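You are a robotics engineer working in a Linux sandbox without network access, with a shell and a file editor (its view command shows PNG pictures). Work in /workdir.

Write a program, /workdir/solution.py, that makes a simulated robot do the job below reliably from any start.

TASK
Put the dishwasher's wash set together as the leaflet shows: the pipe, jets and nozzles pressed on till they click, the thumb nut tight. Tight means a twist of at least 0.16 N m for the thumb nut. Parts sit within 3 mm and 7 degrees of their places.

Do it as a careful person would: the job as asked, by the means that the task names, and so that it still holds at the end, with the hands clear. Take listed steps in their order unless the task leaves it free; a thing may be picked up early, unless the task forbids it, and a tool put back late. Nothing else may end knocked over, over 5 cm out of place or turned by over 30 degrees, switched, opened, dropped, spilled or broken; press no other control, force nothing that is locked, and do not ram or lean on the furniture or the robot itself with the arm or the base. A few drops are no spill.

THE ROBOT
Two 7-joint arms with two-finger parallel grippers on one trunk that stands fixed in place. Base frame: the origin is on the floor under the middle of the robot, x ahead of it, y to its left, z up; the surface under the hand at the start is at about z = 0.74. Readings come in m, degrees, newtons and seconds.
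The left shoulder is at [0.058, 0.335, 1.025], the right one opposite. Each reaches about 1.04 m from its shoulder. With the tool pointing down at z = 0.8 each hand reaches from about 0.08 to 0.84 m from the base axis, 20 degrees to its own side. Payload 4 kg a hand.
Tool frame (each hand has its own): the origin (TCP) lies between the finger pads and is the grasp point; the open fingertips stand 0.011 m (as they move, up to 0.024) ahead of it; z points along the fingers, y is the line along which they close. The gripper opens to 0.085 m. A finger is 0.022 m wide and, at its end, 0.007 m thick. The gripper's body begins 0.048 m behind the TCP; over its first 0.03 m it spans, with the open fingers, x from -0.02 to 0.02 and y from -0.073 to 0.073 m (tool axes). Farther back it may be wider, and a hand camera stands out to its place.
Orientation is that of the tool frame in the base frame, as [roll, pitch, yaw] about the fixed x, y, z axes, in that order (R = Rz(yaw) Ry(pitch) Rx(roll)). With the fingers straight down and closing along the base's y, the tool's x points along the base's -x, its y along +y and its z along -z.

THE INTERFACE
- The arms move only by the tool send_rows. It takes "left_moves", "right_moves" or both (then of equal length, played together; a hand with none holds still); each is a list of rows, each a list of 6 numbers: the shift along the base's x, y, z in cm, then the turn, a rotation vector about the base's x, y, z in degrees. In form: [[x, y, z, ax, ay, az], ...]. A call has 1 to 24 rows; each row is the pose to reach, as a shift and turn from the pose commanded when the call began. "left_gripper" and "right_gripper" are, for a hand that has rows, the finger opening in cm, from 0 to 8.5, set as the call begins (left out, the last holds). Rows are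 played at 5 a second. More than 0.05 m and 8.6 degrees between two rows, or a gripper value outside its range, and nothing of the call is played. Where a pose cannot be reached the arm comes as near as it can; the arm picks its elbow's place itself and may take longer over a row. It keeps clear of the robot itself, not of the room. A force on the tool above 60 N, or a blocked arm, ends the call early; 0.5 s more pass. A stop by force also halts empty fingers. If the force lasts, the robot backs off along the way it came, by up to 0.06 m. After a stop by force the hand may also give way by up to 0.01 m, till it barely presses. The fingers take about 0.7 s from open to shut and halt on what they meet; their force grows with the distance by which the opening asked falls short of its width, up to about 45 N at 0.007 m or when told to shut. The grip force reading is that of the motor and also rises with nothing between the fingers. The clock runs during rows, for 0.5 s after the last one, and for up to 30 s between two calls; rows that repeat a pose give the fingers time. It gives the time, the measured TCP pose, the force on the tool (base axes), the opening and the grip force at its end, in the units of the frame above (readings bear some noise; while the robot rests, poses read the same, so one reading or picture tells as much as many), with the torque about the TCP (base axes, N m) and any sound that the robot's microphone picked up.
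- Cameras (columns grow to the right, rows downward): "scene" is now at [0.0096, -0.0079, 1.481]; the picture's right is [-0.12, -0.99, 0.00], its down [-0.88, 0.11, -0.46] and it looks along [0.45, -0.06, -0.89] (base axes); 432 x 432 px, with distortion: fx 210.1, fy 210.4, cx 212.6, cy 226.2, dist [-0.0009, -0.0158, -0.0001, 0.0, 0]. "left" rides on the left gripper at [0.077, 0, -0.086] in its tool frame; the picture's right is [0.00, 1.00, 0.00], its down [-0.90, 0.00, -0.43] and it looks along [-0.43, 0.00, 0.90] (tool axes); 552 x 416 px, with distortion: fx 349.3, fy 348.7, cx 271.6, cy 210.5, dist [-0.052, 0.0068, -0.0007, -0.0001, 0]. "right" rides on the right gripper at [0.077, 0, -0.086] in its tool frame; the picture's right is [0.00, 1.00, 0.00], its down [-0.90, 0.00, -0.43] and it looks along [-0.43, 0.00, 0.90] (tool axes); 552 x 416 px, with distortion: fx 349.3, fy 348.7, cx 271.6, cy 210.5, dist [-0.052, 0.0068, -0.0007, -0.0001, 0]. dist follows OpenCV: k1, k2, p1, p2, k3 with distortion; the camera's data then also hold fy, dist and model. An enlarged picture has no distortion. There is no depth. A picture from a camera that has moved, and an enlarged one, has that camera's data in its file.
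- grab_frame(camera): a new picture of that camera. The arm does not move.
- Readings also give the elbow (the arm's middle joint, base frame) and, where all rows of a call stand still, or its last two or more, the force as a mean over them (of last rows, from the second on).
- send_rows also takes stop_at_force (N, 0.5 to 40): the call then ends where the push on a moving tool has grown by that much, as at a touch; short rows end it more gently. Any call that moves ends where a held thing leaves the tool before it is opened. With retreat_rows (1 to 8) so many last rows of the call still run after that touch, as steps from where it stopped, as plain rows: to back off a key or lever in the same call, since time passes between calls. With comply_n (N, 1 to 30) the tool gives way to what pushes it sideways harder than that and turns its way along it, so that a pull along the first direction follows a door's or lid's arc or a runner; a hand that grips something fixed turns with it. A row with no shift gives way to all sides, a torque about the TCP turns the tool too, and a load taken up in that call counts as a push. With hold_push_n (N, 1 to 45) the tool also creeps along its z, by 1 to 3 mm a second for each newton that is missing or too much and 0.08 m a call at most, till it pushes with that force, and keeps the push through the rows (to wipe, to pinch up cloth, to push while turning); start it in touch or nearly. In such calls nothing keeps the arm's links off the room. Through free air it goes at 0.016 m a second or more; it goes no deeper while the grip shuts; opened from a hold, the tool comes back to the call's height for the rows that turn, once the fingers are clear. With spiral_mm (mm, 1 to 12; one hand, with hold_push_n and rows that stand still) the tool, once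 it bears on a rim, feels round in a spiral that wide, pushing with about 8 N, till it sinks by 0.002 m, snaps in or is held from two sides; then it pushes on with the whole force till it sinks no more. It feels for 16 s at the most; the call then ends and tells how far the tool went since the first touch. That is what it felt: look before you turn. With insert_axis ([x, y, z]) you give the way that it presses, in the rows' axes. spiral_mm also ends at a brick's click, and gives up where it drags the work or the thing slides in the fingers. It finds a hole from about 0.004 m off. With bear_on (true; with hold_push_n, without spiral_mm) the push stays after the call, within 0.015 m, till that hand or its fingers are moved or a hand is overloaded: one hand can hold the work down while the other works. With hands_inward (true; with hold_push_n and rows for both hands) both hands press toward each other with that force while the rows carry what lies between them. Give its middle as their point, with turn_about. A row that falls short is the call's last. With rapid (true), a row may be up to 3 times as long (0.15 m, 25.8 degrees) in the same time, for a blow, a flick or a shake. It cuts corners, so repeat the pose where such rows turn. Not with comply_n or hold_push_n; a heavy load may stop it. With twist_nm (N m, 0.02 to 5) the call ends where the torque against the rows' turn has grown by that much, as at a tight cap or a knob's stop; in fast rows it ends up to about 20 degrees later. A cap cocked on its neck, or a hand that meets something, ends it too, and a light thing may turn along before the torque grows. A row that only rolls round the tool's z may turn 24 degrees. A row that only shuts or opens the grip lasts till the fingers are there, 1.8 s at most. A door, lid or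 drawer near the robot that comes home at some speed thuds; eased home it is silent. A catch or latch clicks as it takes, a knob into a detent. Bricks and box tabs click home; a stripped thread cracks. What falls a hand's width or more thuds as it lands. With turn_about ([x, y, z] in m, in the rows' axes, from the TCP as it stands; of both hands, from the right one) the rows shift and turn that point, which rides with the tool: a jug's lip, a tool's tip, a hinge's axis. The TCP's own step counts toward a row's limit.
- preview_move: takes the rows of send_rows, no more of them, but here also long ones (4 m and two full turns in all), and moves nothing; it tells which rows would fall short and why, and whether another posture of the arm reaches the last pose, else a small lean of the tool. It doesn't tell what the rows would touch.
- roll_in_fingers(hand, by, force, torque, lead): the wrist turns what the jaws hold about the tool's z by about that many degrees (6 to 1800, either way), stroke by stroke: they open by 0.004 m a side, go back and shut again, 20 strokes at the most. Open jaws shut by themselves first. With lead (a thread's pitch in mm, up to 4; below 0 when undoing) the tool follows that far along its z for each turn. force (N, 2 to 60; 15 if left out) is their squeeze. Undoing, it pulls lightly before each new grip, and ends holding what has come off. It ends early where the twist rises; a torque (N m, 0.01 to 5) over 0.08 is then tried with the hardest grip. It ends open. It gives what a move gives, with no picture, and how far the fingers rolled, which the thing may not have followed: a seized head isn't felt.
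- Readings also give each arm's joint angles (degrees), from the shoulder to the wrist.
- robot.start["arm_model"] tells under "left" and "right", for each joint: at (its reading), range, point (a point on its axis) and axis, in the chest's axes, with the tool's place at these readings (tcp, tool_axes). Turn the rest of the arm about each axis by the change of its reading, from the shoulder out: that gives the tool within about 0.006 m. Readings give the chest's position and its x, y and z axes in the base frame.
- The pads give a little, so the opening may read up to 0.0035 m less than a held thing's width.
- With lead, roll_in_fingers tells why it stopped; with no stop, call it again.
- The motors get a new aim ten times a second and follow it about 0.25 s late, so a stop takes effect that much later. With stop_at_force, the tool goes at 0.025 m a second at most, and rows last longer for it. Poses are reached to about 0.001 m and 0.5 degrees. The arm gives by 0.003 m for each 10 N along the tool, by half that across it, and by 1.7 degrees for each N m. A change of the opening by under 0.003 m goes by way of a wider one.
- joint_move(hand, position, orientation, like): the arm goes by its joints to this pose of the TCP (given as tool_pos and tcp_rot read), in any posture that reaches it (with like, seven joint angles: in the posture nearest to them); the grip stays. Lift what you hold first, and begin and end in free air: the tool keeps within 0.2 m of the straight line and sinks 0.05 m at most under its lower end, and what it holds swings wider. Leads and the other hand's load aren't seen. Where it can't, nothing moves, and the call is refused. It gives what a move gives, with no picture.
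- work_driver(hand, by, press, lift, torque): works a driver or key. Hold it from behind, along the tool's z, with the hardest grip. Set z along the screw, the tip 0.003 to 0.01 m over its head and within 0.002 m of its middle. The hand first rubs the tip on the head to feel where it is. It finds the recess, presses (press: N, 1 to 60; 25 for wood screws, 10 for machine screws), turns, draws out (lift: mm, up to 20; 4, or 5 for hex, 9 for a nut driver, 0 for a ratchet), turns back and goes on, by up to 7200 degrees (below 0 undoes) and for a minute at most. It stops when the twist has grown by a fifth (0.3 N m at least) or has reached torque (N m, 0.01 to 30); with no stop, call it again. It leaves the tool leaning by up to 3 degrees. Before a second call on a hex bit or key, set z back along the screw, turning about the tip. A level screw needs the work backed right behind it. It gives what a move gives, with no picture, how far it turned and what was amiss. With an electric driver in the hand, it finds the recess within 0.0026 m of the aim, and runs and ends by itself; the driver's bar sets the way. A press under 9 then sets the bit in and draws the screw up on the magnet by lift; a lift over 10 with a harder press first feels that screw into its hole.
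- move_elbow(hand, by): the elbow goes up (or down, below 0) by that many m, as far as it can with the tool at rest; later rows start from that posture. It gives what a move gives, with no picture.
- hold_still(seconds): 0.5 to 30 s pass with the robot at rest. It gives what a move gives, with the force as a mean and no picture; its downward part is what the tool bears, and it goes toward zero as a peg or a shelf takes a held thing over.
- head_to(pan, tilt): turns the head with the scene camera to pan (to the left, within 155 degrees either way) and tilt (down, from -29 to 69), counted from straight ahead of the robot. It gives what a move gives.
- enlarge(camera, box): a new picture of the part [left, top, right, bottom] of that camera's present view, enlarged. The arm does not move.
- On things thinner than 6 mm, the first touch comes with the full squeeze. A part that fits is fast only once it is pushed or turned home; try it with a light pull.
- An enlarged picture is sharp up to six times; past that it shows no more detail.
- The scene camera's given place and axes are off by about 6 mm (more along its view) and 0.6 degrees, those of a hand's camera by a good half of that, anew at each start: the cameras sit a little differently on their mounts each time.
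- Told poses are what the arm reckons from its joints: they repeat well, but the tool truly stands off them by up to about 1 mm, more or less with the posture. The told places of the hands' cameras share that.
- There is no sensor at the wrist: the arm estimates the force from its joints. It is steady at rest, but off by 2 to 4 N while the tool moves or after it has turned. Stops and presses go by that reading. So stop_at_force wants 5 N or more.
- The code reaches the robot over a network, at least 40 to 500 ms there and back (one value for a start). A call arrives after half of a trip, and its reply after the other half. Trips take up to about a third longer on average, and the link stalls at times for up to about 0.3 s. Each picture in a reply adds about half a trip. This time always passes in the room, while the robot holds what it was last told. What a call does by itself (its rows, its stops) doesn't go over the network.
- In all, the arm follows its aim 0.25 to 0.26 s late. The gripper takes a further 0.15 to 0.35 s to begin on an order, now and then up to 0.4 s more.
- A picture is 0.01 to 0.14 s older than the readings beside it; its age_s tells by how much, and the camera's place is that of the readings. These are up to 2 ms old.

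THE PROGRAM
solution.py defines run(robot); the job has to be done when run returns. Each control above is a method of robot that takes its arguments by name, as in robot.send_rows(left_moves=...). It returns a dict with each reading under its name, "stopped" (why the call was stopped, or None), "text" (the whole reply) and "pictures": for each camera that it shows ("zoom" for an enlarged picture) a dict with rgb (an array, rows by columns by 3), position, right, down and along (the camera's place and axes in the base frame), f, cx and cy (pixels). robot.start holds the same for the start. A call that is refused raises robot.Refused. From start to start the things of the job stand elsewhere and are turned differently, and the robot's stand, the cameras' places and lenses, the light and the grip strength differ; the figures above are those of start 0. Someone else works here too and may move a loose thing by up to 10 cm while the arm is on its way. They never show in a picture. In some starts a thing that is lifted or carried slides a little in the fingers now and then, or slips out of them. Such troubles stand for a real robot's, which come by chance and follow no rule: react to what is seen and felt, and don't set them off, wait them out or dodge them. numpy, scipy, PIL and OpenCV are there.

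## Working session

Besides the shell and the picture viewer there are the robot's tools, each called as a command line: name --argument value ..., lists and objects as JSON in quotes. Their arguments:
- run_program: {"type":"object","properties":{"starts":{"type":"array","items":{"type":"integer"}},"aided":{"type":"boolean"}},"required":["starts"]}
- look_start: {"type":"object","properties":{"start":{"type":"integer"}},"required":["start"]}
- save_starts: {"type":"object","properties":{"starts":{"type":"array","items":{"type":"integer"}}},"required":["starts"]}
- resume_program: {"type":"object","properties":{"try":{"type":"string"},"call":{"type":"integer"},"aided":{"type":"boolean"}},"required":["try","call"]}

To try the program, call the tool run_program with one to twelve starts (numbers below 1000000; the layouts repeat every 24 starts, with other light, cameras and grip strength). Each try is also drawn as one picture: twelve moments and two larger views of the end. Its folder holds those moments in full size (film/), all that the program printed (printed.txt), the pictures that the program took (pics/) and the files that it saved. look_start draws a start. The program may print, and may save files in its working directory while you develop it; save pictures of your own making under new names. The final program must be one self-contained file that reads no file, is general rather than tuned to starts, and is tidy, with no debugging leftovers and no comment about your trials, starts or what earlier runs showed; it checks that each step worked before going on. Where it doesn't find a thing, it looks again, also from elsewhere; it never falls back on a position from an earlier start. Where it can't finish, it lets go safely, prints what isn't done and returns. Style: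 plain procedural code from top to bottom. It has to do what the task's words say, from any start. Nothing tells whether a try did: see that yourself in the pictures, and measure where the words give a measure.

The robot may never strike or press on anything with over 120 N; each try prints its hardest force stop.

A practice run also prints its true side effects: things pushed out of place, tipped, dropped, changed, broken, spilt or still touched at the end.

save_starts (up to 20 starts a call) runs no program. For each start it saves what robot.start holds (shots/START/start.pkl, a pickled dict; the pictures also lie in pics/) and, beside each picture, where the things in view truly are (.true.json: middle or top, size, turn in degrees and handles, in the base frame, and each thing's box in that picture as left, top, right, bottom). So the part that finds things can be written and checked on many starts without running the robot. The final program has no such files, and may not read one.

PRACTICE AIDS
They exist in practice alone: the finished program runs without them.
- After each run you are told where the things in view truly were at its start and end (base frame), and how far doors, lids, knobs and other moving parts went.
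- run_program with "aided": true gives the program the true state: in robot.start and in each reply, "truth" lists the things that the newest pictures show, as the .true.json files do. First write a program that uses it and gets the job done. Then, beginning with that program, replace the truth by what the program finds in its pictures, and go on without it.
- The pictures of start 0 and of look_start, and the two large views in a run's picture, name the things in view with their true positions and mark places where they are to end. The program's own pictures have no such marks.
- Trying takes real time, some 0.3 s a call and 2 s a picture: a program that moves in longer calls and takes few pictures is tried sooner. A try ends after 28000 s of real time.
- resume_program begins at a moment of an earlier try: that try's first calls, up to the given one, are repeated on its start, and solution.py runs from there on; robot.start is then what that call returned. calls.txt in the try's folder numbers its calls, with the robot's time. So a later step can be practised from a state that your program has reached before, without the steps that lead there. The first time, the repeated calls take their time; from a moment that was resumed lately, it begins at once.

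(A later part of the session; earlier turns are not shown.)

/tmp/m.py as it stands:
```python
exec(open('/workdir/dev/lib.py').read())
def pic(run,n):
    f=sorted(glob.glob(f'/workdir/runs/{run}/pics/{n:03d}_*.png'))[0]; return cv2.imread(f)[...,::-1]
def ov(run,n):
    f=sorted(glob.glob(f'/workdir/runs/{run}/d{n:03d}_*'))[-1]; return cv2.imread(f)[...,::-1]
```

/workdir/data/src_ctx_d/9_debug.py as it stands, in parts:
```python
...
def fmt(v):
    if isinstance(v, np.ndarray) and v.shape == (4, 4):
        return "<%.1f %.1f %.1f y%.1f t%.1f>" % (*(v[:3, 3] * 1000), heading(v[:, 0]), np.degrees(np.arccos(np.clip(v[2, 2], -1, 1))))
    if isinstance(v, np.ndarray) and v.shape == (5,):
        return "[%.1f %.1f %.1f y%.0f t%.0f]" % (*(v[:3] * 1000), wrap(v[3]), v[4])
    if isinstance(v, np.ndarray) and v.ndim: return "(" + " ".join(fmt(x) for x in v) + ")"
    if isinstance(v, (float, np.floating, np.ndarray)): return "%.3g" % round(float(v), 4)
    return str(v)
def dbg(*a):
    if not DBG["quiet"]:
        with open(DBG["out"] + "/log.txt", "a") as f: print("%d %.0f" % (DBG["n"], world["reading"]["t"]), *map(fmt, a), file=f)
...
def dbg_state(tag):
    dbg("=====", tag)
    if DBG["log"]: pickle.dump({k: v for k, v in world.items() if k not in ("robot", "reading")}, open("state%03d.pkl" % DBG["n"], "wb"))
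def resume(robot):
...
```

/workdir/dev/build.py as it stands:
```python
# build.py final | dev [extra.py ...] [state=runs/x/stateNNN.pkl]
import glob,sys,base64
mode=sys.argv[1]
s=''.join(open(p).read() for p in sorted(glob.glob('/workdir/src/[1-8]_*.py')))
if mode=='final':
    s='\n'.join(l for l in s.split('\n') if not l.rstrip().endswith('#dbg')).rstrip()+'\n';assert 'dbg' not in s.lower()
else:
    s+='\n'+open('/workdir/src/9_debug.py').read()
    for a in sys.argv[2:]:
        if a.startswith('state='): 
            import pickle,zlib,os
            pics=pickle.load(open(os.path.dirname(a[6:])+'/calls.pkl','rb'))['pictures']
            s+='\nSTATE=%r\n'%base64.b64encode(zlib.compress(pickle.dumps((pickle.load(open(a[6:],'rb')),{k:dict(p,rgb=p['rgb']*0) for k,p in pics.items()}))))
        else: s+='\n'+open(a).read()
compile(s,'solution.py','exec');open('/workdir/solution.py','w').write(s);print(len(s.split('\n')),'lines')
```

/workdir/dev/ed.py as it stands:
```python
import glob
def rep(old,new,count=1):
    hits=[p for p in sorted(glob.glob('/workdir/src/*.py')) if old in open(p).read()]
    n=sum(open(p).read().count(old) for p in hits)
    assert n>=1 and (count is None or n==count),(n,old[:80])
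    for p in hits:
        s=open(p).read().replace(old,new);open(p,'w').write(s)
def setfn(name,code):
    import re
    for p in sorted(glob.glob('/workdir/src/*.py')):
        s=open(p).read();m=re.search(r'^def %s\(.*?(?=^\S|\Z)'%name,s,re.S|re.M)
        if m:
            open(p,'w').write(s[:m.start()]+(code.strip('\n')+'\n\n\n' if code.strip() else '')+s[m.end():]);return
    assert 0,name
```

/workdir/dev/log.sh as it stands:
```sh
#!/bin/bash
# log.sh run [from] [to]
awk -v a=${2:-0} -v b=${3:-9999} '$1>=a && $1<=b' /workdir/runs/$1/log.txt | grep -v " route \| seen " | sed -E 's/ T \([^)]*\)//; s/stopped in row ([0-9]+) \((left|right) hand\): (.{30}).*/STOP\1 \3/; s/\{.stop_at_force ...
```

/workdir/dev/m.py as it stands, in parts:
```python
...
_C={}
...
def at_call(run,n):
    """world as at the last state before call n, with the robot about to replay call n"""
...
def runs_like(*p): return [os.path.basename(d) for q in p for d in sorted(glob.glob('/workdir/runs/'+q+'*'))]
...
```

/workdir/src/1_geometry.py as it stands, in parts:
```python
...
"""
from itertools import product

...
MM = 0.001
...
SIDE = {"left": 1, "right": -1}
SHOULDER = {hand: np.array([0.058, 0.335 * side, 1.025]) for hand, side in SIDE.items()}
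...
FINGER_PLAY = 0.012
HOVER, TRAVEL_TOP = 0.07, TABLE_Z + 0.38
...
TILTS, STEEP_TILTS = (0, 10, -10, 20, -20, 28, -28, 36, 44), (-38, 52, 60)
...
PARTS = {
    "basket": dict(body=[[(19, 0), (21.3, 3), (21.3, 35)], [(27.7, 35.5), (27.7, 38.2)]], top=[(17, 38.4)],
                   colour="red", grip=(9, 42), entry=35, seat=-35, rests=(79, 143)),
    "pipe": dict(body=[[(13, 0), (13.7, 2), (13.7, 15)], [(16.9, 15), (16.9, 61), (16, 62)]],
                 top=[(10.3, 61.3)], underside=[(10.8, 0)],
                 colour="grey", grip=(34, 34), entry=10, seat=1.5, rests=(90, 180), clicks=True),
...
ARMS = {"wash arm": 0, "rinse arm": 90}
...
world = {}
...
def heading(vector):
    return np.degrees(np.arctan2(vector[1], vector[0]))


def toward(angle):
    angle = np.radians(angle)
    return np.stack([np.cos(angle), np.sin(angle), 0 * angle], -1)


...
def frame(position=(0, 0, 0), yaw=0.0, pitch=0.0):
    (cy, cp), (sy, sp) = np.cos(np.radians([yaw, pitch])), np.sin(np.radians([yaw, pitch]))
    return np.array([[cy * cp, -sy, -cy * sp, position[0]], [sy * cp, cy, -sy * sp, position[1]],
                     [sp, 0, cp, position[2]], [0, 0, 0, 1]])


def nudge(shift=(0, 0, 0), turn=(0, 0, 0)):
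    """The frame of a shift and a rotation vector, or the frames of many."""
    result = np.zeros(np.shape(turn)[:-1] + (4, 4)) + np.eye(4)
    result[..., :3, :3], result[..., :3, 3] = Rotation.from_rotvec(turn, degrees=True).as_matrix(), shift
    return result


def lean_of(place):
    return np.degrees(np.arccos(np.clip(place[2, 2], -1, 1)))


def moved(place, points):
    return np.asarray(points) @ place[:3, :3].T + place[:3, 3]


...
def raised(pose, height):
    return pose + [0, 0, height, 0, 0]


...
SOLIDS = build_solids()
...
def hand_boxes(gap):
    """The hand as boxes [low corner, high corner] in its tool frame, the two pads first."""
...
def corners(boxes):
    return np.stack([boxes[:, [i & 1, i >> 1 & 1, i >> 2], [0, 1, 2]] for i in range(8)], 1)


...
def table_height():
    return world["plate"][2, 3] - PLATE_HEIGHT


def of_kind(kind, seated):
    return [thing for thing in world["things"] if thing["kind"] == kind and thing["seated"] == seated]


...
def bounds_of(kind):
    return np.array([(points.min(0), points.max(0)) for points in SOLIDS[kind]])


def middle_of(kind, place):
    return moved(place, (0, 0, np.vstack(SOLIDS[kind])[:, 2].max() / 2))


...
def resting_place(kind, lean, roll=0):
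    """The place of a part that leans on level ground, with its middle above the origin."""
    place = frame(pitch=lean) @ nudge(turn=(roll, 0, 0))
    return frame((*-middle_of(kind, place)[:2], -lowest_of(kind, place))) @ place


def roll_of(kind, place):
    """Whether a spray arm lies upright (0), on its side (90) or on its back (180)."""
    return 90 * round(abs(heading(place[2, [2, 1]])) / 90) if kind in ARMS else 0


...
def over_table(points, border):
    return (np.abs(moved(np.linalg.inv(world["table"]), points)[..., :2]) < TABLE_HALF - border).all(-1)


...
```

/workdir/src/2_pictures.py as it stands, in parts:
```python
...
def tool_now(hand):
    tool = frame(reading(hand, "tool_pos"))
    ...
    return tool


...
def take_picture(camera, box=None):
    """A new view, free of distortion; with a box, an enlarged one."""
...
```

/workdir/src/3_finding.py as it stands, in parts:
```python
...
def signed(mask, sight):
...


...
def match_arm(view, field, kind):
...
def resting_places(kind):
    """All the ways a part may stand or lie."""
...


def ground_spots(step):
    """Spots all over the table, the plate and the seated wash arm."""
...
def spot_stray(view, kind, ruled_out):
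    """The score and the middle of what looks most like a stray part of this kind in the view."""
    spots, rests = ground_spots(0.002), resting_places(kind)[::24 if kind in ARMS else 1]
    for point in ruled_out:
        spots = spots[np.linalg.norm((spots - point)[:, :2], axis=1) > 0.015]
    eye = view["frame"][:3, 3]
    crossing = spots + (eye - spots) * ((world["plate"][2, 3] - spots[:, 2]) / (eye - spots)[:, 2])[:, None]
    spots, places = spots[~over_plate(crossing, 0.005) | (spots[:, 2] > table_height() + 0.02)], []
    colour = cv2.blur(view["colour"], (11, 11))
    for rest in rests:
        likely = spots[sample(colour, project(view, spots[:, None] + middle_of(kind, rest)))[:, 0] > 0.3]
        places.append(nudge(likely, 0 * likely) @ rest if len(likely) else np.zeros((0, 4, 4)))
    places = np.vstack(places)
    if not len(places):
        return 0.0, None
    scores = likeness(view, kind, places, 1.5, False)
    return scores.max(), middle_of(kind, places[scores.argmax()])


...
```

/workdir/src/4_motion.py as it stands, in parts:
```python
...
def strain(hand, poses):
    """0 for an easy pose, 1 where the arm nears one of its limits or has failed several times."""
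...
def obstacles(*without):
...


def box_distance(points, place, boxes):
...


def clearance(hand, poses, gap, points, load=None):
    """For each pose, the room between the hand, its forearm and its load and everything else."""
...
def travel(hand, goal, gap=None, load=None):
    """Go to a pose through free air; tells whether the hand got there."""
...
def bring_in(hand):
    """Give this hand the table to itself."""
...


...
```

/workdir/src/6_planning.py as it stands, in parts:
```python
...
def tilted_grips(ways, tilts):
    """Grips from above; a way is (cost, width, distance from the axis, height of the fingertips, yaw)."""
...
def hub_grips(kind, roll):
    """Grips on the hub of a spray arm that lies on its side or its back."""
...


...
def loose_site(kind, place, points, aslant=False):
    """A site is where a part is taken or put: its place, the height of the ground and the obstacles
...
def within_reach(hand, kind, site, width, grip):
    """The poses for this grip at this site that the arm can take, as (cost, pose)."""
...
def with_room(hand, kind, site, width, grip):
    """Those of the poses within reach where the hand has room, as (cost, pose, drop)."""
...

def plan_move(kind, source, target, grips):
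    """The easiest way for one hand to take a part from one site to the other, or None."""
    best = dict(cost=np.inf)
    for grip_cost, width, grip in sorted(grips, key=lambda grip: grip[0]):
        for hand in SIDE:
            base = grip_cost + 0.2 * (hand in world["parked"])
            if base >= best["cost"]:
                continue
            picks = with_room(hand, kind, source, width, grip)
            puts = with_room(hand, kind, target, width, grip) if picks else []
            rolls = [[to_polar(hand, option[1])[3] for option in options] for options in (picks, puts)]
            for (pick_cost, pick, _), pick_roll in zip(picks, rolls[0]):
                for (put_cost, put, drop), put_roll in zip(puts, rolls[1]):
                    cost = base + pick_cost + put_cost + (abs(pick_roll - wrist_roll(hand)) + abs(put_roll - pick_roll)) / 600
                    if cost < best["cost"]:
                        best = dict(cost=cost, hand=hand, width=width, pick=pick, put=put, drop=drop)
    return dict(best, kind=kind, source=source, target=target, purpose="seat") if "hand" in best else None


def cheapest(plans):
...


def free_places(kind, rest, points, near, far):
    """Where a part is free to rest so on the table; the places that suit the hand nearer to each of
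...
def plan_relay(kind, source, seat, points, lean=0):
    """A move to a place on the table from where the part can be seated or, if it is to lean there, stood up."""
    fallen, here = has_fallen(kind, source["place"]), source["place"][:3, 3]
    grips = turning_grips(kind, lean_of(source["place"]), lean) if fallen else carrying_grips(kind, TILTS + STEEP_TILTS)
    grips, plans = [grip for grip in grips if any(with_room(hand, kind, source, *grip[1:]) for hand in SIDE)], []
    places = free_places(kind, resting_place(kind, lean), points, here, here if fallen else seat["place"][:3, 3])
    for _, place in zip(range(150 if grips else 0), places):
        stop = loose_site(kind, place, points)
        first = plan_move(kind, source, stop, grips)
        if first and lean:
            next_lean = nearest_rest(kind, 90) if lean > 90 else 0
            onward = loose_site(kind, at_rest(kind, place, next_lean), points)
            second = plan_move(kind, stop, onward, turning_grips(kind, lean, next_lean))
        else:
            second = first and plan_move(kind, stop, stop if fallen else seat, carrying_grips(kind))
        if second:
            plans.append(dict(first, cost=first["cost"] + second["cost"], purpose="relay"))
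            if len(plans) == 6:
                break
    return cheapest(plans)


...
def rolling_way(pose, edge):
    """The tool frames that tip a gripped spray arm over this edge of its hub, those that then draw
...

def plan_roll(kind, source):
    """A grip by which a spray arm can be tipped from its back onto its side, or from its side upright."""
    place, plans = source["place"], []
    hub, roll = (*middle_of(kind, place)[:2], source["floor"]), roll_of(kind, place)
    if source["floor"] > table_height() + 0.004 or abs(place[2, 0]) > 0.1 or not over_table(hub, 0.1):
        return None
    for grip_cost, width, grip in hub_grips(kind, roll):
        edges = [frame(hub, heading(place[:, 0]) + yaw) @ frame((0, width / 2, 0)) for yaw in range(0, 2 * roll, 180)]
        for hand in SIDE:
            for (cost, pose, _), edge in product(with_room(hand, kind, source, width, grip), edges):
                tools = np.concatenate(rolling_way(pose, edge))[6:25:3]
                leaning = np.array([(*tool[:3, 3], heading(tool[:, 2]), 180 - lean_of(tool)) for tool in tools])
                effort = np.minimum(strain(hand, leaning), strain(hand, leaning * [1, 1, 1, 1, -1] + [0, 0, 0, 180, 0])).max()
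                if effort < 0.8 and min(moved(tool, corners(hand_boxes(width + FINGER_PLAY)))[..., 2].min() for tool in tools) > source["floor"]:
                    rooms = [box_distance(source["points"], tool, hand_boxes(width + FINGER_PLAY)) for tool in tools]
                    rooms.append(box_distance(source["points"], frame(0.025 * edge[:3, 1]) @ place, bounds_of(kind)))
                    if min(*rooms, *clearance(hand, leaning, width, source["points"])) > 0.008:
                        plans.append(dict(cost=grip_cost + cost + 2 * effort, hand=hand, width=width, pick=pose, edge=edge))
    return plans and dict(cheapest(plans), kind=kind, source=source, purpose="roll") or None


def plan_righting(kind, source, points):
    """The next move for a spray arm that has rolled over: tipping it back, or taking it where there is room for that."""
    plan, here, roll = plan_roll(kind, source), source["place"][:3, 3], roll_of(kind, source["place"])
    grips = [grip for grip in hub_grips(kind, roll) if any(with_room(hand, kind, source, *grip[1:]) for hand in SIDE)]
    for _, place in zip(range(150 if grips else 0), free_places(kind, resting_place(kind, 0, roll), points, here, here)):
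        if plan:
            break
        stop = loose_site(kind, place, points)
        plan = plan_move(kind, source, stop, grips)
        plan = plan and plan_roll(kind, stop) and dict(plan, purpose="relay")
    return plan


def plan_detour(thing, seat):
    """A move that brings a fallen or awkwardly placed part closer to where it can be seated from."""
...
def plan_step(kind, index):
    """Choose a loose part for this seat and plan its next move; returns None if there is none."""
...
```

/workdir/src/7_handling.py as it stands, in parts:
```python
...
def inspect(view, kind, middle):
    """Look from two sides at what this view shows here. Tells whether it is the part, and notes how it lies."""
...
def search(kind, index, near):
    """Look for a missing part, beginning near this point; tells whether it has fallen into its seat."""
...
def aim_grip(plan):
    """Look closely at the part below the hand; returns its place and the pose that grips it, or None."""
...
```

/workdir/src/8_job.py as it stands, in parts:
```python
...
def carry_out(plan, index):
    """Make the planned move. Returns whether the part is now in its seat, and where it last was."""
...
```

```bash
cd /workdir; dev/log.sh 038_start103 | head -90; sed -n '85,100p;190,200p' runs/038_start103/calls.txt | cut -c1-200
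```

```text
0 410 ===== ('rinse arm', 0)
0 410 SEARCH rinse arm (0.702 -0.319 0.837)
2 417 plan right seat 1.08 0.032 [711.1 -311.0 766.5 y-70 t0] [460.8 -19.8 942.1 y-0 t0] 0 
5 423 measured rinse arm <713.3 -315.8 740.0 y109.8 t0.0> 0.791
6 427    >  f12 [713.1 -316.1 766.4 y-70 t0] F (0.1 1 0.7) gap 44.4
7 429 gripped (-0.209 -0.301 0.189) 31.8 (0 -0.7 0)
10 437 held rinse arm (0.0598 0.0548 0.0024) 0.186 0.986
11 437 plate 107 <0.3 -0.6 -0.3 y-0.0 t0.0> 1
12 441    >  f9 [461.3 -19.7 940.9 y-0 t0] F (4 -1.3 -0.7) gap 31.8
12 441 pushed (0.723 0.378 -1.12) drop 0 None
15 444 seated rinse arm <-0.1 0.0 8.7 y-2.9 t0.0> 0.365
15 444 SEARCH rinse arm (0.46 -0.0207 0.975)
18 448 seated rinse arm <0.3 -0.1 -3.1 y1.3 t0.0> 0.345
18 448 stray right 0.875 (0.319 -0.0282 0.756)
25 467 INSPECTED rinse arm <355.3 -14.4 860.6 y8.5 t171.2> 0.342
25 467 stray right 0.757 (0.421 -0.0271 0.805)
28 481 INSPECTED rinse arm <407.2 -24.2 749.7 y0.8 t90.0> 0.688
30 489 swing wash arm 234 <0.3 0.0 0.0 y-87.8 t0.0> 0.38
32 492 swing wash arm 251 <-0.1 -0.2 0.1 y-88.3 t0.0> 0.347
32 492 STRAIGHTEN 15.1
32 492 SEARCH rinse arm (0.46 -0.0207 0.975)
35 495 seated rinse arm <0.2 0.1 -4.5 y1.3 t0.0> 0.33
35 495 stray right 0.857 (0.319 -0.0282 0.756)
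42 512 INSPECTED rinse arm <350.1 -4.0 856.0 y110.1 t139.7> 0.286
42 512 stray right 0.752 (0.421 -0.0271 0.805)
45 522 INSPECTED rinse arm <413.5 -21.4 742.2 y1.9 t90.0> 0.467
45 522 stray right 0.608 (0.303 -0.0284 0.756)
52 540 INSPECTED rinse arm <358.7 -29.2 741.6 y7.4 t176.9> 0.186
56 552 seated rinse arm <-0.1 -0.0 -1.9 y-6.2 t0.0> 0.337
56 552 stray right 0.467 (0.294 0.0856 0.756)
63 568 INSPECTED rinse arm <291.7 75.7 745.6 y-90.1 t90.0> 0.381
67 586 seated rinse arm <0.2 0.1 4.7 y-3.8 t0.0> 0.247
67 586 stray right 0.417 (0.503 -0.176 0.805)
73 601 INSPECTED rinse arm <479.3 -174.7 792.5 y179.5 t180.0> 0.181
75 614 table <659.8 9.2 740.0 y-0.0 t0.0> 0.717
83 614 stray scene 0.833 (0.635 -0.0258 0.756)
89 638 INSPECTED rinse arm <557.8 -11.1 852.2 y60.0 t37.5> 0.517
91 654 stray left 0.639 (0.285 -0.0258 0.756)
98 674 INSPECTED rinse arm <330.9 -17.5 867.8 y90.9 t90.0> 0.369
100 687 stray left 0.745 (0.591 -0.0558 0.756)
106 699 INSPECTED rinse arm <544.7 -4.7 866.9 y2.2 t90.0> 0.337
108 712 stray left 0.401 (0.431 -0.0078 0.805)
114 726 INSPECTED rinse arm <417.2 -17.9 819.7 y-179.9 t90.0> 0.368
116 739 stray left 0.775 (0.553 -0.0578 0.756)
122 754 INSPECTED rinse arm <515.0 -55.0 785.3 y179.9 t90.0> 0.203
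124 768 stray left 0.803 (0.559 -0.0438 0.756)
131 785 INSPECTED rinse arm <505.6 -19.0 880.3 y-0.4 t180.0> 0.5
133 799 stray left 0.678 (0.529 -0.0058 0.805)
136 807 INSPECTED rinse arm <483.5 7.3 779.6 y-4.7 t175.4> 0.235
138 818 stray left 0.47 (0.289 0.146 0.756)
145 836 INSPECTED rinse arm <281.6 170.5 757.6 y-93.2 t90.0> 0.231
147 850 stray left 0.546 (0.285 0.102 0.756)
154 871 INSPECTED rinse arm <298.8 98.4 815.4 y-90.3 t90.0> 0.5
156 885 stray left 0.327 (0.371 -0.0538 0.805)
159 894 stray left 0.734 (0.321 -0.0598 0.756)
166 911 INSPECTED rinse arm <334.9 -18.6 879.8 y-164.5 t169.6> 0.473
166 911 stray left 0.725 (0.575 -0.0598 0.756)
172 933 INSPECTED rinse arm <535.5 -34.7 845.4 y-173.0 t171.9> 0.33
174 945 stray left 0.599 (0.605 -0.0498 0.756)
180 957 INSPECTED rinse arm <556.0 -38.9 873.1 y-164.1 t180.0> 0.273
182 970 stray left 0.386 (0.561 0.224 0.756)
189 988 INSPECTED rinse arm <559.5 226.9 760.6 y-7.8 t180.0> 0.408
191 1002 stray left 0.435 (0.407 -0.18 0.805)
198 1022 INSPECTED rinse arm <402.4 -183.8 775.6 y178.7 t90.0> 0.225
200 1036 stray left 0.27 (0.749 0.0662 0.75)
202 1044 stray left 0.259 (0.493 0.23 0.756)
204 1051 stray left 0.296 (0.749 0.0662 0.75)
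206 1058 stray left 0.201 (0.869 -0.112 0.756)
208 1065 stray left 0.425 (0.681 0.252 0.756)
214 1079 INSPECTED rinse arm <688.6 242.7 760.6 y173.6 t180.0> 0.365
214 1079 stray left 0.378 (0.657 0.256 0.756)
220 1100 INSPECTED rinse arm <661.9 261.8 755.6 y7.2 t90.0> 0.366
220 1100 stray left 0.367 (0.729 0.256 0.756)
226 1121 INSPECTED rinse arm <689.1 243.6 754.0 y172.0 t172.5> 0.382
226 1121 stray left 0.36 (0.707 0.254 0.756)
232 1140 INSPECTED rinse arm <700.8 263.2 755.6 y7.4 t90.0> 0.244
232 1140 stray left 0.328 (0.579 0.246 0.756)
234 1156 stray left 0.296 (0.747 0.0602 0.75)
237 1168 stray right 0.432 (0.743 0.0622 0.75)
243 1181 INSPECTED rinse arm <744.0 60.9 763.8 y-153.1 t172.4> 0.447
243 1181 stray right 0.29 (0.755 0.0222 0.797)
245 1196 stray right 0.208 (0.737 0.0762 0.797)
247 1200 stray right 0.431 (0.753 0.25 0.756)
253 1212 INSPECTED rinse arm <757.7 240.1 747.6 y-170.0 t90.0> 0.405
253 1212 stray right 0.339 (0.691 0.24 0.75)
255 1230 stray right 0.435 (0.285 -0.49 0.756)
262 1246 INSPECTED rinse arm <292.7 -488.1 742.7 y-84.9 t90.0> 0.288
262 1246 stray right 0.385 (0.371 -0.638 0.756)
269 1274 INSPECTED rinse arm <364.3 -639.1 734.9 y-0.0 t90.0> 0.188
269 1274 stray right 0.376 (0.389 -0.638 0.756)
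85 190.9 s send_rows
86 192.4 s send_rows
87 192.5 s enlarge
88 198.4 s send_rows
89 198.6 s grab_frame
90 199.3 s enlarge
91 203.1 s send_rows
92 205.1 s send_rows
93 206.3 s send_rows
94 209.0 s hold_still
95 211.7 s send_rows
96 211.8 s grab_frame
97 214.7 s send_rows
98 214.9 s grab_frame
99 215.6 s enlarge
100 220.6 s send_rows
190 393.6 s send_rows
191 397.5 s send_rows
192 397.7 s grab_frame
193 398.1 s enlarge
194 401.9 s send_rows
195 403.4 s send_rows
196 404.6 s send_rows
197 407.6 s send_rows
198 410.2 s hold_still
199 416.7 s send_rows
200 416.8 s grab_frame
```

View /workdir/runs/038_start103/film.png

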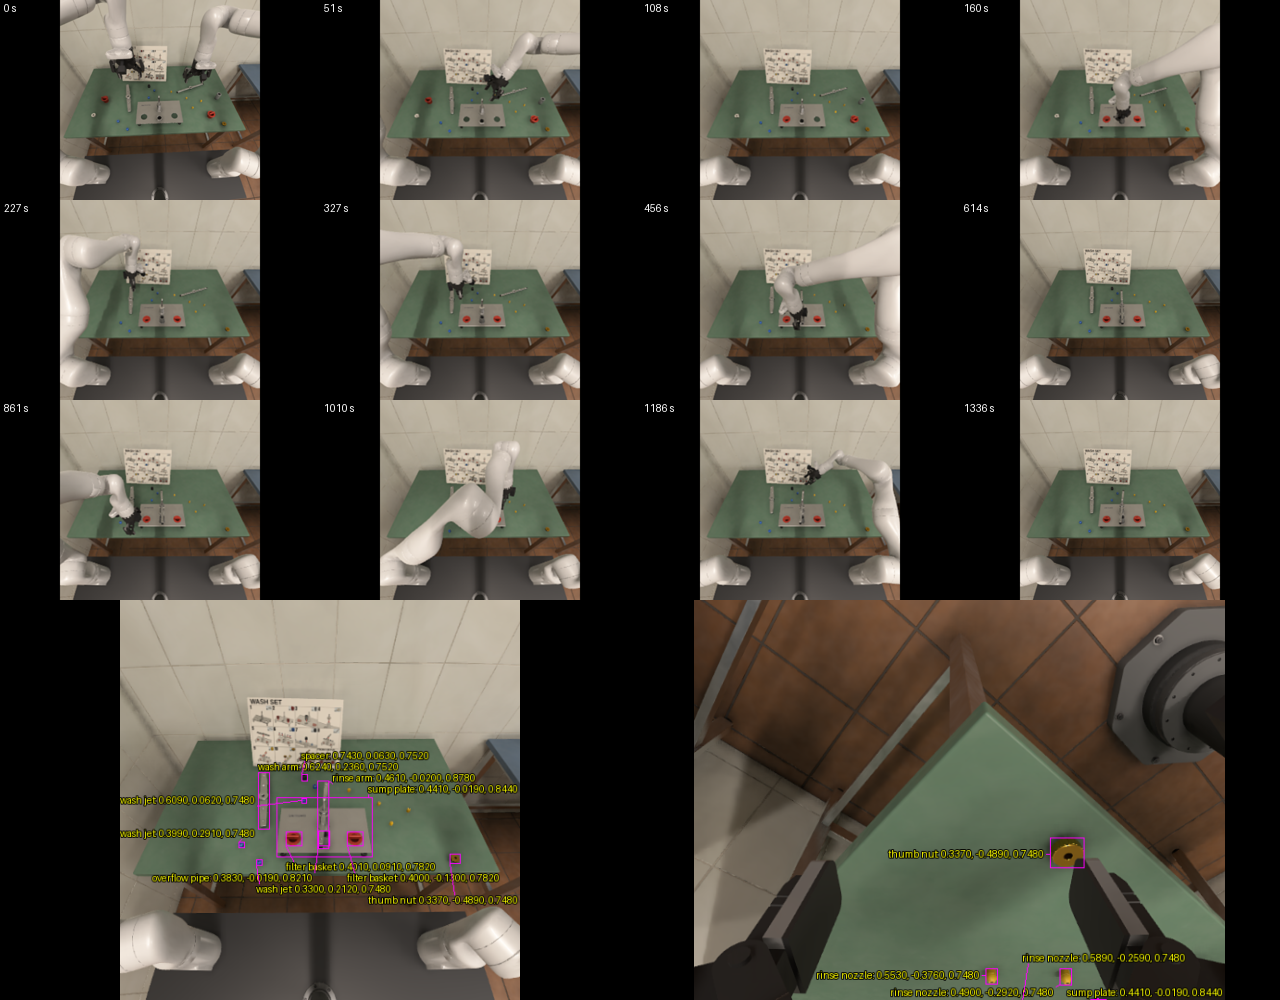

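```bash
cd /workdir; python - <<'E'
exec(open('dev/ed.py').read())
rep('''    spots, rests = ground_spots(0.002), resting_places(kind)[::24 if kind in ARMS else 1]
''','''    spots, rests = ground_spots(0.002), resting_places(kind)
    if kind in ARMS:
        # On its side, either arm is about as slim as the rinse arm.
        score, place = match_arm(view, signed(view["colour"], view["unknown"]), "rinse arm")
        if score > 0.65 and all(np.linalg.norm(place[:2, 3] - point[:2]) > 0.015 for point in ruled_out):
            return score, middle_of(kind, place)
        rests = [rest for rest in rests[::24] if roll_of(kind, rest) != 90]
''')
E
cat > dev/x_roll.py <<'E'
_measure_loose = measure_loose
def tip(kind, fake):
    global measure_loose
    for _ in range(3):
        thing = of_kind(kind, False)[0]
        if fake: thing.update(place=fake(thing["place"]), inspected=True); fake = None
        plan = plan_righting(kind, loose_site(kind, thing["place"], obstacles(thing)), obstacles(thing))
        dbg("TIP", plan and plan["purpose"])
        measure_loose = lambda *a: None
        _, last = carry_out(dict(plan, thing=thing), 0)
        measure_loose = _measure_loose
        if plan["purpose"] == "roll": return last
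def find(kind, last):
    search(kind, 0, last)
    thing = of_kind(kind, False)[0]
    if not thing["inspected"]:
        plan = plan_step(kind, 0)
        bring_in(plan["hand"]); travel(plan["hand"], raised(plan["pick"], HOVER), 0.07)
        if aim_grip(plan):
            dbg("TAKEN FOR UPRIGHT"); inspect(take_picture(plan["hand"]), kind, middle_of(kind, thing["place"]))
def run(robot):
    resume(robot)
    world["aim"] = {hand: tool_now(hand) for hand in SIDE}
    for kind in ARMS:
        H = PARTS[kind]["top"][0][1] * MM
        try:
            last = tip(kind, lambda p: p @ frame((0, 0, H), pitch=180)); dbg_state("side"); find(kind, last)
            last = tip(kind, lambda p: p @ frame((0, 0, H), pitch=180)); dbg_state("back"); find(kind, last)
            for _ in range(5):
                thing = of_kind(kind, False)[0]
                print(kind, roll_of(kind, thing["place"]))
                if not roll_of(kind, thing["place"]): break
                plan = plan_step(kind, 0); dbg("plan", plan["purpose"], plan["hand"], plan["pick"])
                before = roll_of(kind, thing["place"])
                _, last = carry_out(plan, 0); dbg_state("rolled")
                if before == 90 and plan["purpose"] == "roll": search(kind, 0, last)
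                elif not of_kind(kind, False): find(kind, last)
        except Exception: traceback.print_exc()
    dbg_state("end")
E
ls runs/037_start100/state* | head -3; python dev/build.py dev dev/x_roll.py state=$(ls runs/037_start100/state* | head -1)
```

```text
runs/037_start100/state031.pkl
runs/037_start100/state045.pkl
runs/037_start100/state059.pkl
2317 lines
```

resume_program --try "037_start100" --call 31

```text
start 100: the program ran to its end; ended at 69 s after 0 calls; force stops 0; side effects: none; picture: runs/039_start100/film.png
truly, at the start (base frame, m): sump plate middle [0.42, -0.054, 0.844], turned -90.0 degrees; filter basket middle [0.618, 0.087, 0.768], turned 39.0 degrees; filter basket middle [0.608, -0.159, 0.768], turned -106.0 degrees; bearing ring middle [0.388, 0.327, 0.745], turned -59.0 degrees; wash arm middle [0.517, 0.305, 0.752], turned -96.0 degrees; spacer middle [0.299, 0.209, 0.752], turned -80.0 degrees; rinse arm middle [0.774, -0.276, 0.75], turned 158.0 degrees; overflow pipe middle [0.406, -0.476, 0.771], turned 27.0 degrees; wash jet middle [0.313, 0.155, 0.748], turned 8.0 degrees; wash jet middle [0.296, 0.322, 0.748], turned -15.0 degrees; wash jet middle [0.435, 0.265, 0.748], turned -55.0 degrees; wash jet middle [0.422, 0.172, 0.748], turned 117.0 degrees; rinse nozzle middle [0.415, -0.354, 0.748], turned 84.0 degrees; rinse nozzle middle [0.291, -0.501, 0.748], turned 54.0 degrees; rinse nozzle middle [0.335, -0.248, 0.748], turned -31.0 degrees; rinse nozzle middle [0.3, -0.3, 0.748], turned 39.0 degrees
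truly, at the end (base frame, m): sump plate middle [0.42, -0.054, 0.844], turned -90.0 degrees; filter basket middle [0.618, 0.087, 0.768], turned 39.0 degrees; filter basket middle [0.608, -0.159, 0.768], turned -106.0 degrees; bearing ring middle [0.388, 0.327, 0.745], turned -59.0 degrees; wash arm middle [0.517, 0.305, 0.752], turned -96.0 degrees; spacer middle [0.299, 0.209, 0.752], turned -80.0 degrees; rinse arm middle [0.774, -0.276, 0.75], turned 158.0 degrees; overflow pipe middle [0.406, -0.476, 0.771], turned 27.0 degrees; wash jet middle [0.313, 0.155, 0.748], turned 8.0 degrees; wash jet middle [0.296, 0.322, 0.748], turned -15.0 degrees; wash jet middle [0.435, 0.265, 0.748], turned -55.0 degrees; wash jet middle [0.422, 0.172, 0.748], turned 117.0 degrees; rinse nozzle middle [0.415, -0.354, 0.748], turned 84.0 degrees; rinse nozzle middle [0.291, -0.501, 0.748], turned 54.0 degrees; rinse nozzle middle [0.335, -0.248, 0.748], turned -31.0 degrees; rinse nozzle middle [0.3, -0.3, 0.748], turned 39.0 degrees
Traceback (most recent call last):
  File "solution.py", line 2302, in run
    last = tip(kind, lambda p: p @ frame((0, 0, H), pitch=180)); dbg_state("side"); find(kind, last)
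  File "solution.py", line 2285, in tip
    _, last = carry_out(dict(plan, thing=thing), 0)
                        ~~~~^^^^^^^^^^^^^^^^^^^
TypeError: 'NoneType' object is not iterable
Traceback (most recent call last):
  File "solution.py", line 2302, in run
    last = tip(kind, lambda p: p @ frame((0, 0, H), pitch=180)); dbg_state("side"); find(kind, last)
  File "solution.py", line 2285, in tip
    _, last = carry_out(dict(plan, thing=thing), 0)
                        ~~~~^^^^^^^^^^^^^^^^^^^
TypeError: 'NoneType' object is not iterable
```

```bash
cd /workdir; dev/log.sh 039_start100 | head -130
```

```text
0 68 TIP None
0 68 TIP None
0 68 ===== end
```

```bash
cd /workdir; cat > /tmp/t2.py <<'E'
exec(open('/workdir/dev/m.py').read())
import time
at_call('037_start100',32)
kind='wash arm';H=.024
th=of_kind(kind,False)[0];place=th['place']@frame((0,0,H),pitch=180)
pts=obstacles(th);src=loose_site(kind,place,pts)
print(roll_of(kind,place),src['floor'])
for _,place in zip(range(4),[place,*[p for _,p in zip(range(3),free_places(kind,resting_place(kind,0,180),pts,place[:3,3],place[:3,3]))]]):
  src=loose_site(kind,place,pts);print(fmt(place))
  hub=(*middle_of(kind, place)[:2], src["floor"])
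  for gc,width,grip in hub_grips(kind,180)[:1]:
    for hand in SIDE:
      for cost,pose,_ in with_room(hand,kind,src,width,grip):
        for yaw in (0,180):
            edge=frame(hub, heading(place[:, 0]) + yaw) @ frame((0, width / 2, 0))
            tools = np.concatenate(rolling_way(pose, edge))[6:25:3]
            leaning = np.array([(*tool[:3, 3], heading(tool[:, 2]), 180 - lean_of(tool)) for tool in tools])
            effort = np.minimum(strain(hand, leaning), strain(hand, leaning * [1, 1, 1, 1, -1] + [0, 0, 0, 180, 0])).max()
            print(hand,fmt(pose),yaw,fmt(leaning[-1]),round(effort,2),min(moved(tool, corners(hand_boxes(width + FINGER_PLAY)))[..., 2].min() for tool in tools),
              min(box_distance(src["points"], tool, hand_boxes(width + FINGER_PLAY)) for tool in tools),box_distance(src["points"], frame(0.025 * edge[:3, 1]) @ place, bounds_of(kind)),clearance(hand, leaning, width, src["points"]).min())
E
python /tmp/t2.py
```

```text
180 0.74
<517.0 306.0 764.0 y-96.0 t180.0>
left [517.0 306.0 774.3 y-96 t0] 0 [589.1 298.5 778.5 y174 t48] 2.5 0.739053078199421 -0.023803024326938416 0.03 -0.02380302432693854
left [517.0 306.0 774.3 y-96 t0] 180 [445.0 313.6 778.5 y-6 t48] 2.87 0.7390530781994211 -0.0014488427344336308 0.02501782411453061 0.008016786250473924
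left [517.0 306.0 774.3 y84 t-0] 0 [589.1 298.5 778.5 y174 t48] 2.5 0.739053078199421 -0.02380302432693844 0.03 -0.02380302432693854
left [517.0 306.0 774.3 y84 t-0] 180 [445.0 313.6 778.5 y-6 t48] 2.87 0.7390530781994211 -0.0014488427344336377 0.02501782411453061 0.008016786250473924
<555.5 343.5 764.2 y90.0 t180.0>
left [555.5 343.5 774.4 y90 t0] 0 [483.1 343.5 778.7 y0 t48] 2.8 0.7392136955066061 -0.00010734234620403404 0.03 0.024052173808593987
left [555.5 343.5 774.4 y90 t0] 180 [628.0 343.5 778.7 y-180 t48] 2.51 0.739213695506606 -0.04181522518009745 0.03 -0.041815225180097434
left [555.5 343.5 774.4 y-90 t0] 0 [483.1 343.5 778.7 y0 t48] 2.8 0.7392136955066061 -0.00010734234620403404 0.03 0.024052173808593987
left [555.5 343.5 774.4 y-90 t0] 180 [628.0 343.5 778.7 y-180 t48] 2.51 0.739213695506606 -0.04181522518009745 0.03 -0.041815225180097434
<555.5 343.5 764.2 y-90.0 t180.0>
left [555.5 343.5 774.4 y-90 t0] 0 [628.0 343.5 778.7 y-180 t48] 2.51 0.7392136955066061 -0.04181522518009744 0.03 -0.041815225180097434
left [555.5 343.5 774.4 y-90 t0] 180 [483.1 343.5 778.7 y-0 t48] 2.8 0.7392136955066061 -0.00010734234620403404 0.03 0.024052173808593987
left [555.5 343.5 774.4 y90 t0] 0 [628.0 343.5 778.7 y-180 t48] 2.51 0.7392136955066061 -0.04181522518009744 0.03 -0.041815225180097434
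left [555.5 343.5 774.4 y90 t0] 180 [483.1 343.5 778.7 y-0 t48] 2.8 0.7392136955066061 -0.00010734234620403404 0.03 0.024052173808593987
<556.1 383.5 764.2 y90.0 t180.0>
left [556.1 383.5 774.4 y90 t0] 0 [483.6 383.5 778.7 y0 t48] 2.94 0.7392136955066061 0.022063933276704268 0.03 0.023944973262715115
left [556.1 383.5 774.4 y90 t0] 180 [628.5 383.5 778.7 y-180 t48] 2.51 0.7392136955066061 -0.045440767095354495 0.03 -0.04544076709535448
left [556.1 383.5 774.4 y-90 t0] 0 [483.6 383.5 778.7 y0 t48] 2.94 0.7392136955066061 0.02206393327670426 0.03 0.023944973262715115
left [556.1 383.5 774.4 y-90 t0] 180 [628.5 383.5 778.7 y-180 t48] 2.51 0.7392136955066061 -0.045440767095354495 0.03 -0.04544076709535448
```

```bash
cd /workdir; cat > /tmp/t3.py <<'E'
exec(open('/workdir/dev/m.py').read())
world['setbacks']=[]
for bank in (36,44,48):
  print('bank',bank,'dir of wrist rel. radial:',list(range(0,360,30)))
  for r in np.arange(.3,.86,.05):
    row=[]
    for d in range(0,360,30):
        leaning=np.array([(*(SHOULDER['left']*[1,1,0]+[r,0,.778]+s*toward(d)),d+180,b) for s,b in [(0,0),(.015,bank/2),(.03,bank),(.07,bank)]])
        row.append(np.minimum(strain('left', leaning), strain('left', leaning * [1, 1, 1, 1, -1] + [0, 0, 0, 180, 0])).max())
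    print('%.2f'%r,np.round(row,1))
for kind in ARMS:
  for roll in (90,180):
    rest=resting_place(kind,0,roll);_,w,g=hub_grips(kind,roll)[0];edge=frame((0,w/2,0))
    print(kind,roll,[round(1000*moved(edge @ nudge(turn=(-b, 0, 0)) @ np.linalg.inv(edge)@rest@g,corners(hand_boxes(w+.012)))[...,2].min(),1) for b in (36,40,44,48)])
E
python /tmp/t3.py
```

```text
bank 36 dir of wrist rel. radial: [0, 30, 60, 90, 120, 150, 180, 210, 240, 270, 300, 330]
0.30 [0.4 0.4 0.4 0.6 1.7 2.9 4.1 2.6 0.9 0.4 0.4 0.4]
0.35 [0.1 0.1 0.1 0.3 1.3 2.8 3.4 2.2 0.7 0.1 0.1 0.1]
0.40 [0.  0.  0.  0.  1.  2.8 2.8 1.7 0.6 0.  0.  0. ]
0.45 [0.6 0.3 0.  0.  0.6 2.7 2.7 1.5 0.5 0.  0.  0.3]
0.50 [1.9 1.1 0.  0.  0.4 2.6 2.5 1.4 0.3 0.  0.  1.2]
0.55 [2.2 1.8 0.8 0.  0.1 2.2 2.4 1.2 0.2 0.  0.8 1.8]
0.60 [2.9 2.5 1.5 0.  0.  1.7 2.2 1.  0.  0.  1.5 2.5]
0.65 [3.7 3.3 2.2 0.6 0.  1.5 2.  0.8 0.  0.6 2.2 3.3]
0.70 [4.4 4.  2.9 1.3 0.6 1.3 1.6 0.6 0.6 1.3 2.9 4. ]
0.75 [5.2 4.8 3.7 2.  1.4 1.4 1.4 1.4 1.4 2.  3.7 4.8]
0.80 [5.9 5.5 4.4 2.7 2.2 2.2 2.2 2.2 2.2 2.7 4.4 5.5]
0.85 [6.7 6.3 5.2 3.4 2.9 2.9 2.9 2.9 2.9 3.4 5.2 6.3]
bank 44 dir of wrist rel. radial: [0, 30, 60, 90, 120, 150, 180, 210, 240, 270, 300, 330]
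0.30 [0.4 0.4 0.4 0.5 1.7 3.1 4.8 2.6 1.  0.4 0.4 0.4]
0.35 [0.1 0.1 0.1 0.2 1.4 2.8 3.9 2.2 0.8 0.1 0.1 0.1]
0.40 [0.6 0.  0.  0.  1.1 2.7 3.1 1.8 0.7 0.  0.  0.3]
0.45 [2.3 0.9 0.  0.  0.8 2.6 2.8 1.7 0.6 0.  0.  1.1]
0.50 [2.3 2.1 0.4 0.  0.4 2.5 2.7 1.5 0.4 0.  0.4 2.1]
0.55 [2.7 2.3 1.5 0.  0.1 2.3 2.6 1.4 0.3 0.  1.5 2.3]
0.60 [3.4 3.  1.9 0.1 0.  2.1 2.5 1.3 0.2 0.1 1.9 3. ]
0.65 [4.2 3.8 2.6 0.8 0.  1.7 2.4 1.1 0.  0.8 2.6 3.8]
0.70 [4.9 4.5 3.3 1.5 0.6 1.2 2.3 0.9 0.6 1.5 3.3 4.5]
0.75 [5.7 5.3 4.  2.2 1.4 1.4 2.1 1.4 1.4 2.2 4.  5.3]
0.80 [6.4 6.  4.8 2.9 2.2 2.2 2.2 2.2 2.2 2.9 4.8 6. ]
0.85 [7.2 6.8 5.5 3.6 2.9 2.9 2.9 2.9 2.9 3.6 5.5 6.8]
bank 48 dir of wrist rel. radial: [0, 30, 60, 90, 120, 150, 180, 210, 240, 270, 300, 330]
0.30 [0.4 0.4 0.4 0.4 1.7 3.2 5.5 2.6 1.  0.4 0.4 0.4]
0.35 [0.2 0.1 0.1 0.1 1.4 3.  5.5 2.2 0.8 0.1 0.1 0.1]
0.40 [1.1 0.4 0.  0.  1.1 2.7 3.6 1.9 0.7 0.  0.  0.7]
0.45 [2.5 1.6 0.  0.  0.8 2.5 2.8 1.8 0.6 0.  0.1 1.7]
0.50 [2.5 2.3 0.6 0.  0.5 2.4 2.8 1.6 0.5 0.  0.7 2.3]
0.55 [2.9 2.5 1.6 0.  0.1 2.3 2.7 1.5 0.3 0.  1.6 2.5]
0.60 [3.6 3.2 2.  0.2 0.  2.1 2.6 1.4 0.2 0.2 2.  3.2]
0.65 [4.4 4.  2.8 0.9 0.  1.9 2.6 1.2 0.  0.9 2.8 4. ]
0.70 [5.2 4.7 3.5 1.6 0.6 1.6 2.5 1.1 0.6 1.6 3.5 4.7]
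0.75 [5.9 5.5 4.2 2.3 1.4 1.4 2.3 1.4 1.4 2.3 4.2 5.5]
0.80 [6.7 6.2 4.9 3.  2.2 2.2 2.2 2.2 2.2 3.  4.9 6.2]
0.85 [7.4 7.  5.7 3.7 2.9 2.9 2.9 2.9 2.9 3.7 5.7 7. ]
wash arm 90 [np.float64(16.9), np.float64(14.8), np.float64(12.6), np.float64(10.4)]
wash arm 180 [np.float64(3.2), np.float64(1.8), np.float64(0.4), np.float64(-0.9)]
rinse arm 90 [np.float64(8.6), np.float64(6.9), np.float64(5.2), np.float64(3.5)]
rinse arm 180 [np.float64(0.3), np.float64(-0.9), np.float64(-2.1), np.float64(-3.4)]
```

```bash
cd /workdir; python - <<'E'
exec(open('dev/ed.py').read())
setfn('hub_grips','''
def hub_grips(kind, roll, tilts):
    """Grips on the hub of a spray arm that lies on its side or its back."""
    rest = resting_place(kind, 0, roll)
    _, y, z = moved(rest, SOLIDS[kind][0]).T / MM
    grips = tilted_grips([(0, np.ptp(y), 0, z.max() - 11, yaw) for yaw in (0, 180)], tilts)
    return [(cost, width, np.linalg.inv(rest) @ tool) for cost, width, tool in grips]
''')
setfn('plan_roll','''
def rolling_effort(hand, kind, source, width, pose, edge):
    """The strain of tipping a spray arm this way; infinite where there is no room for it."""
    tools, boxes = np.concatenate(rolling_way(pose, edge))[::4], hand_boxes(width + FINGER_PLAY)
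    leaning = np.array([(*tool[:3, 3], heading(-edge[:, 1]), 180 - lean_of(tool)) for tool in tools])
    effort = np.minimum(strain(hand, leaning), strain(hand, leaning * [1, 1, 1, 1, -1] + [0, 0, 0, 180, 0])).max()
    if effort > 0.8 or any(box_distance(source["points"], tool, boxes) < 0.008 for tool in tools):
        return np.inf
    landing = box_distance(source["points"], frame(0.025 * edge[:3, 1]) @ source["place"], bounds_of(kind))
    return effort if min(landing, *clearance(hand, leaning, width, source["points"])) > 0.008 else np.inf


def plan_roll(kind, source):
    """A grip by which a spray arm can be tipped from its back onto its side, or from its side upright."""
    place, plans = source["place"], []
    hub, roll = (*middle_of(kind, place)[:2], source["floor"]), roll_of(kind, place)
    if source["floor"] > table_height() + 0.004 or abs(place[2, 0]) > 0.1 or not over_table(hub, 0.1):
        return None
    for hand, (_, width, grip), yaw in product(SIDE, hub_grips(kind, roll, [0]), range(0, 2 * roll, 180)):
        edge = frame(hub, heading(place[:, 0]) + yaw) @ frame((0, width / 2 + 0.003, 0))
        for cost, pose in within_reach(hand, kind, source, width, grip):
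            cost += 2 * rolling_effort(hand, kind, source, width, pose, edge)
            if cost < 2 and with_room(hand, kind, source, width, grip):
                plans.append(dict(cost=cost, hand=hand, width=width, pick=pose, edge=edge,
                                  kind=kind, source=source, purpose="roll"))
    return cheapest(plans)
''')
setfn('plan_righting','''
def plan_righting(kind, source, points):
    """Tip back a spray arm that has rolled over, or first take it to where that can be done."""
    plan, here, roll = plan_roll(kind, source), source["place"][:3, 3], roll_of(kind, source["place"])
    grips = usable_grips(kind, source, hub_grips(kind, roll, TILTS + STEEP_TILTS))
    if plan or not grips:
        return plan
    for place in islice(free_places(kind, resting_place(kind, 0, roll), points, here, here), 800):
        stop = loose_site(kind, place, points)
        plan = plan_roll(kind, stop) and plan_move(kind, source, stop, grips)
        if plan:
            return dict(plan, purpose="relay")
    return None
''')
rep('from itertools import product','from itertools import islice, product')
rep('''def plan_move(kind, source''','''def usable_grips(kind, site, grips):
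    return [grip for grip in grips if any(with_room(hand, kind, site, *grip[1:]) for hand in SIDE)]


def plan_move(kind, source''')
rep('''    grips, plans = [grip for grip in grips if any(with_room(hand, kind, source, *grip[1:]) for hand in SIDE)], []
''','''    grips, plans = usable_grips(kind, source, grips), []
''')
rep("for _, place in zip(range(150 if grips else 0), places):","for place in islice(places, 150 if grips else 0):")
E
cat > /tmp/t2.py <<'E'
exec(open('/workdir/dev/m.py').read())
import time
for run in runs_like('037'):
  at_call(run,40)
  for kind in ARMS:
    th=of_kind(kind,False)[0];pts=obstacles(th)
    for roll in (90,180):
        place=th['place']@resting_place(kind,0,roll);t=time.time()
        p=plan_righting(kind,loose_site(kind,place,pts),pts)
        print(run,kind,roll,'%.1f'%(time.time()-t),p and (p['purpose'],p['hand'],fmt(p['pick']),fmt(p.get('put'))))
  _C.clear()
E
python /tmp/t2.py
```

```text
037_start100 wash arm 90 0.3 ('relay', 'left', '[517.0 306.0 795.2 y-96 t0]', '[557.1 463.5 795.3 y30 t0]')
037_start100 wash arm 180 0.5 ('relay', 'left', '[517.0 306.0 775.3 y-96 t0]', '[557.1 463.5 775.4 y30 t0]')
037_start100 rinse arm 90 0.2 ('relay', 'right', '[767.7 -276.8 787.0 y-22 t10]', '[584.5 -376.2 787.2 y-30 t10]')
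037_start100 rinse arm 180 1.0 ('relay', 'right', '[767.9 -276.9 775.1 y-22 t10]', '[583.5 -456.2 775.2 y-30 t10]')
037_start101 wash arm 90 0.1 ('roll', 'left', '[508.9 142.7 795.2 y0 t0]', 'None')
037_start101 wash arm 180 0.3 ('roll', 'left', '[508.9 142.7 775.3 y0 t0]', 'None')
037_start101 rinse arm 90 0.4 ('relay', 'right', '[474.8 -341.4 785.5 y-6 t0]', '[613.1 -418.9 784.7 y-30 t0]')
037_start101 rinse arm 180 1.4 ('relay', 'right', '[474.8 -341.4 773.5 y-6 t0]', '[653.1 -418.7 772.7 y30 t0]')
037_start102 wash arm 90 2.5 ('relay', 'right', '[709.0 123.0 797.5 y-10 t28]', '[584.0 -537.2 797.8 y-60 t28]')
037_start102 wash arm 180 2.3 ('relay', 'right', '[709.9 122.9 777.8 y-10 t28]', '[584.5 -537.9 778.2 y-60 t28]')
037_start102 rinse arm 90 0.5 ('relay', 'right', '[550.0 -319.4 785.5 y2 t0]', '[506.7 -581.9 785.8 y120 t0]')
037_start102 rinse arm 180 0.1 None
037_start103 wash arm 90 0.4 ('relay', 'left', '[617.2 236.0 795.2 y-170 t0]', '[602.8 273.9 794.8 y0 t0]')
037_start103 wash arm 180 0.7 ('relay', 'left', '[617.2 236.0 775.3 y10 t0]', '[602.8 273.9 774.9 y0 t0]')
037_start103 rinse arm 90 1.3 ('relay', 'right', '[699.2 -319.2 785.5 y110 t0]', '[729.6 -364.8 785.1 y30 t0]')
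037_start103 rinse arm 180 1.9 ('relay', 'right', '[699.2 -319.2 773.5 y-70 t0]', '[729.6 -364.8 773.1 y30 t0]')
037_start104 wash arm 90 0.3 ('relay', 'left', '[393.0 464.6 795.2 y88 t0]', '[462.0 625.4 796.5 y60 t0]')
037_start104 wash arm 180 0.5 ('relay', 'left', '[393.0 464.6 775.3 y88 t0]', '[462.0 625.4 776.6 y60 t0]')
037_start104 rinse arm 90 0.3 ('roll', 'right', '[607.2 -59.5 785.5 y-8 t0]', 'None')
037_start104 rinse arm 180 0.2 None
037_start105 wash arm 90 0.4 ('relay', 'left', '[600.5 238.9 795.2 y0 t0]', '[584.8 432.7 796.2 y0 t0]')
037_start105 wash arm 180 0.2 None
037_start105 rinse arm 90 0.5 ('relay', 'right', '[719.1 -65.7 787.0 y-96 t-10]', '[553.6 -408.4 788.1 y-30 t-10]')
037_start105 rinse arm 180 0.2 None
037_start106 wash arm 90 0.5 ('relay', 'right', '[662.9 -309.0 795.2 y-40 t0]', '[219.5 -796.4 795.5 y-60 t0]')
037_start106 wash arm 180 0.7 ('relay', 'right', '[662.9 -309.0 775.3 y-40 t0]', '[219.5 -796.4 775.6 y-60 t0]')
037_start106 rinse arm 90 0.3 ('relay', 'right', '[451.9 -698.4 785.5 y-136 t0]', '[304.5 -768.5 785.8 y-30 t0]')
037_start106 rinse arm 180 0.5 ('relay', 'right', '[451.9 -698.4 773.5 y44 t0]', '[304.5 -768.5 773.9 y-30 t0]')
037_start107 wash arm 90 2.6 None
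037_start107 wash arm 180 2.5 None
037_start107 rinse arm 90 0.2 ('roll', 'left', '[519.9 89.4 785.5 y-10 t0]', 'None')
037_start107 rinse arm 180 0.3 ('roll', 'left', '[519.9 89.4 773.5 y-10 t0]', 'None')
```

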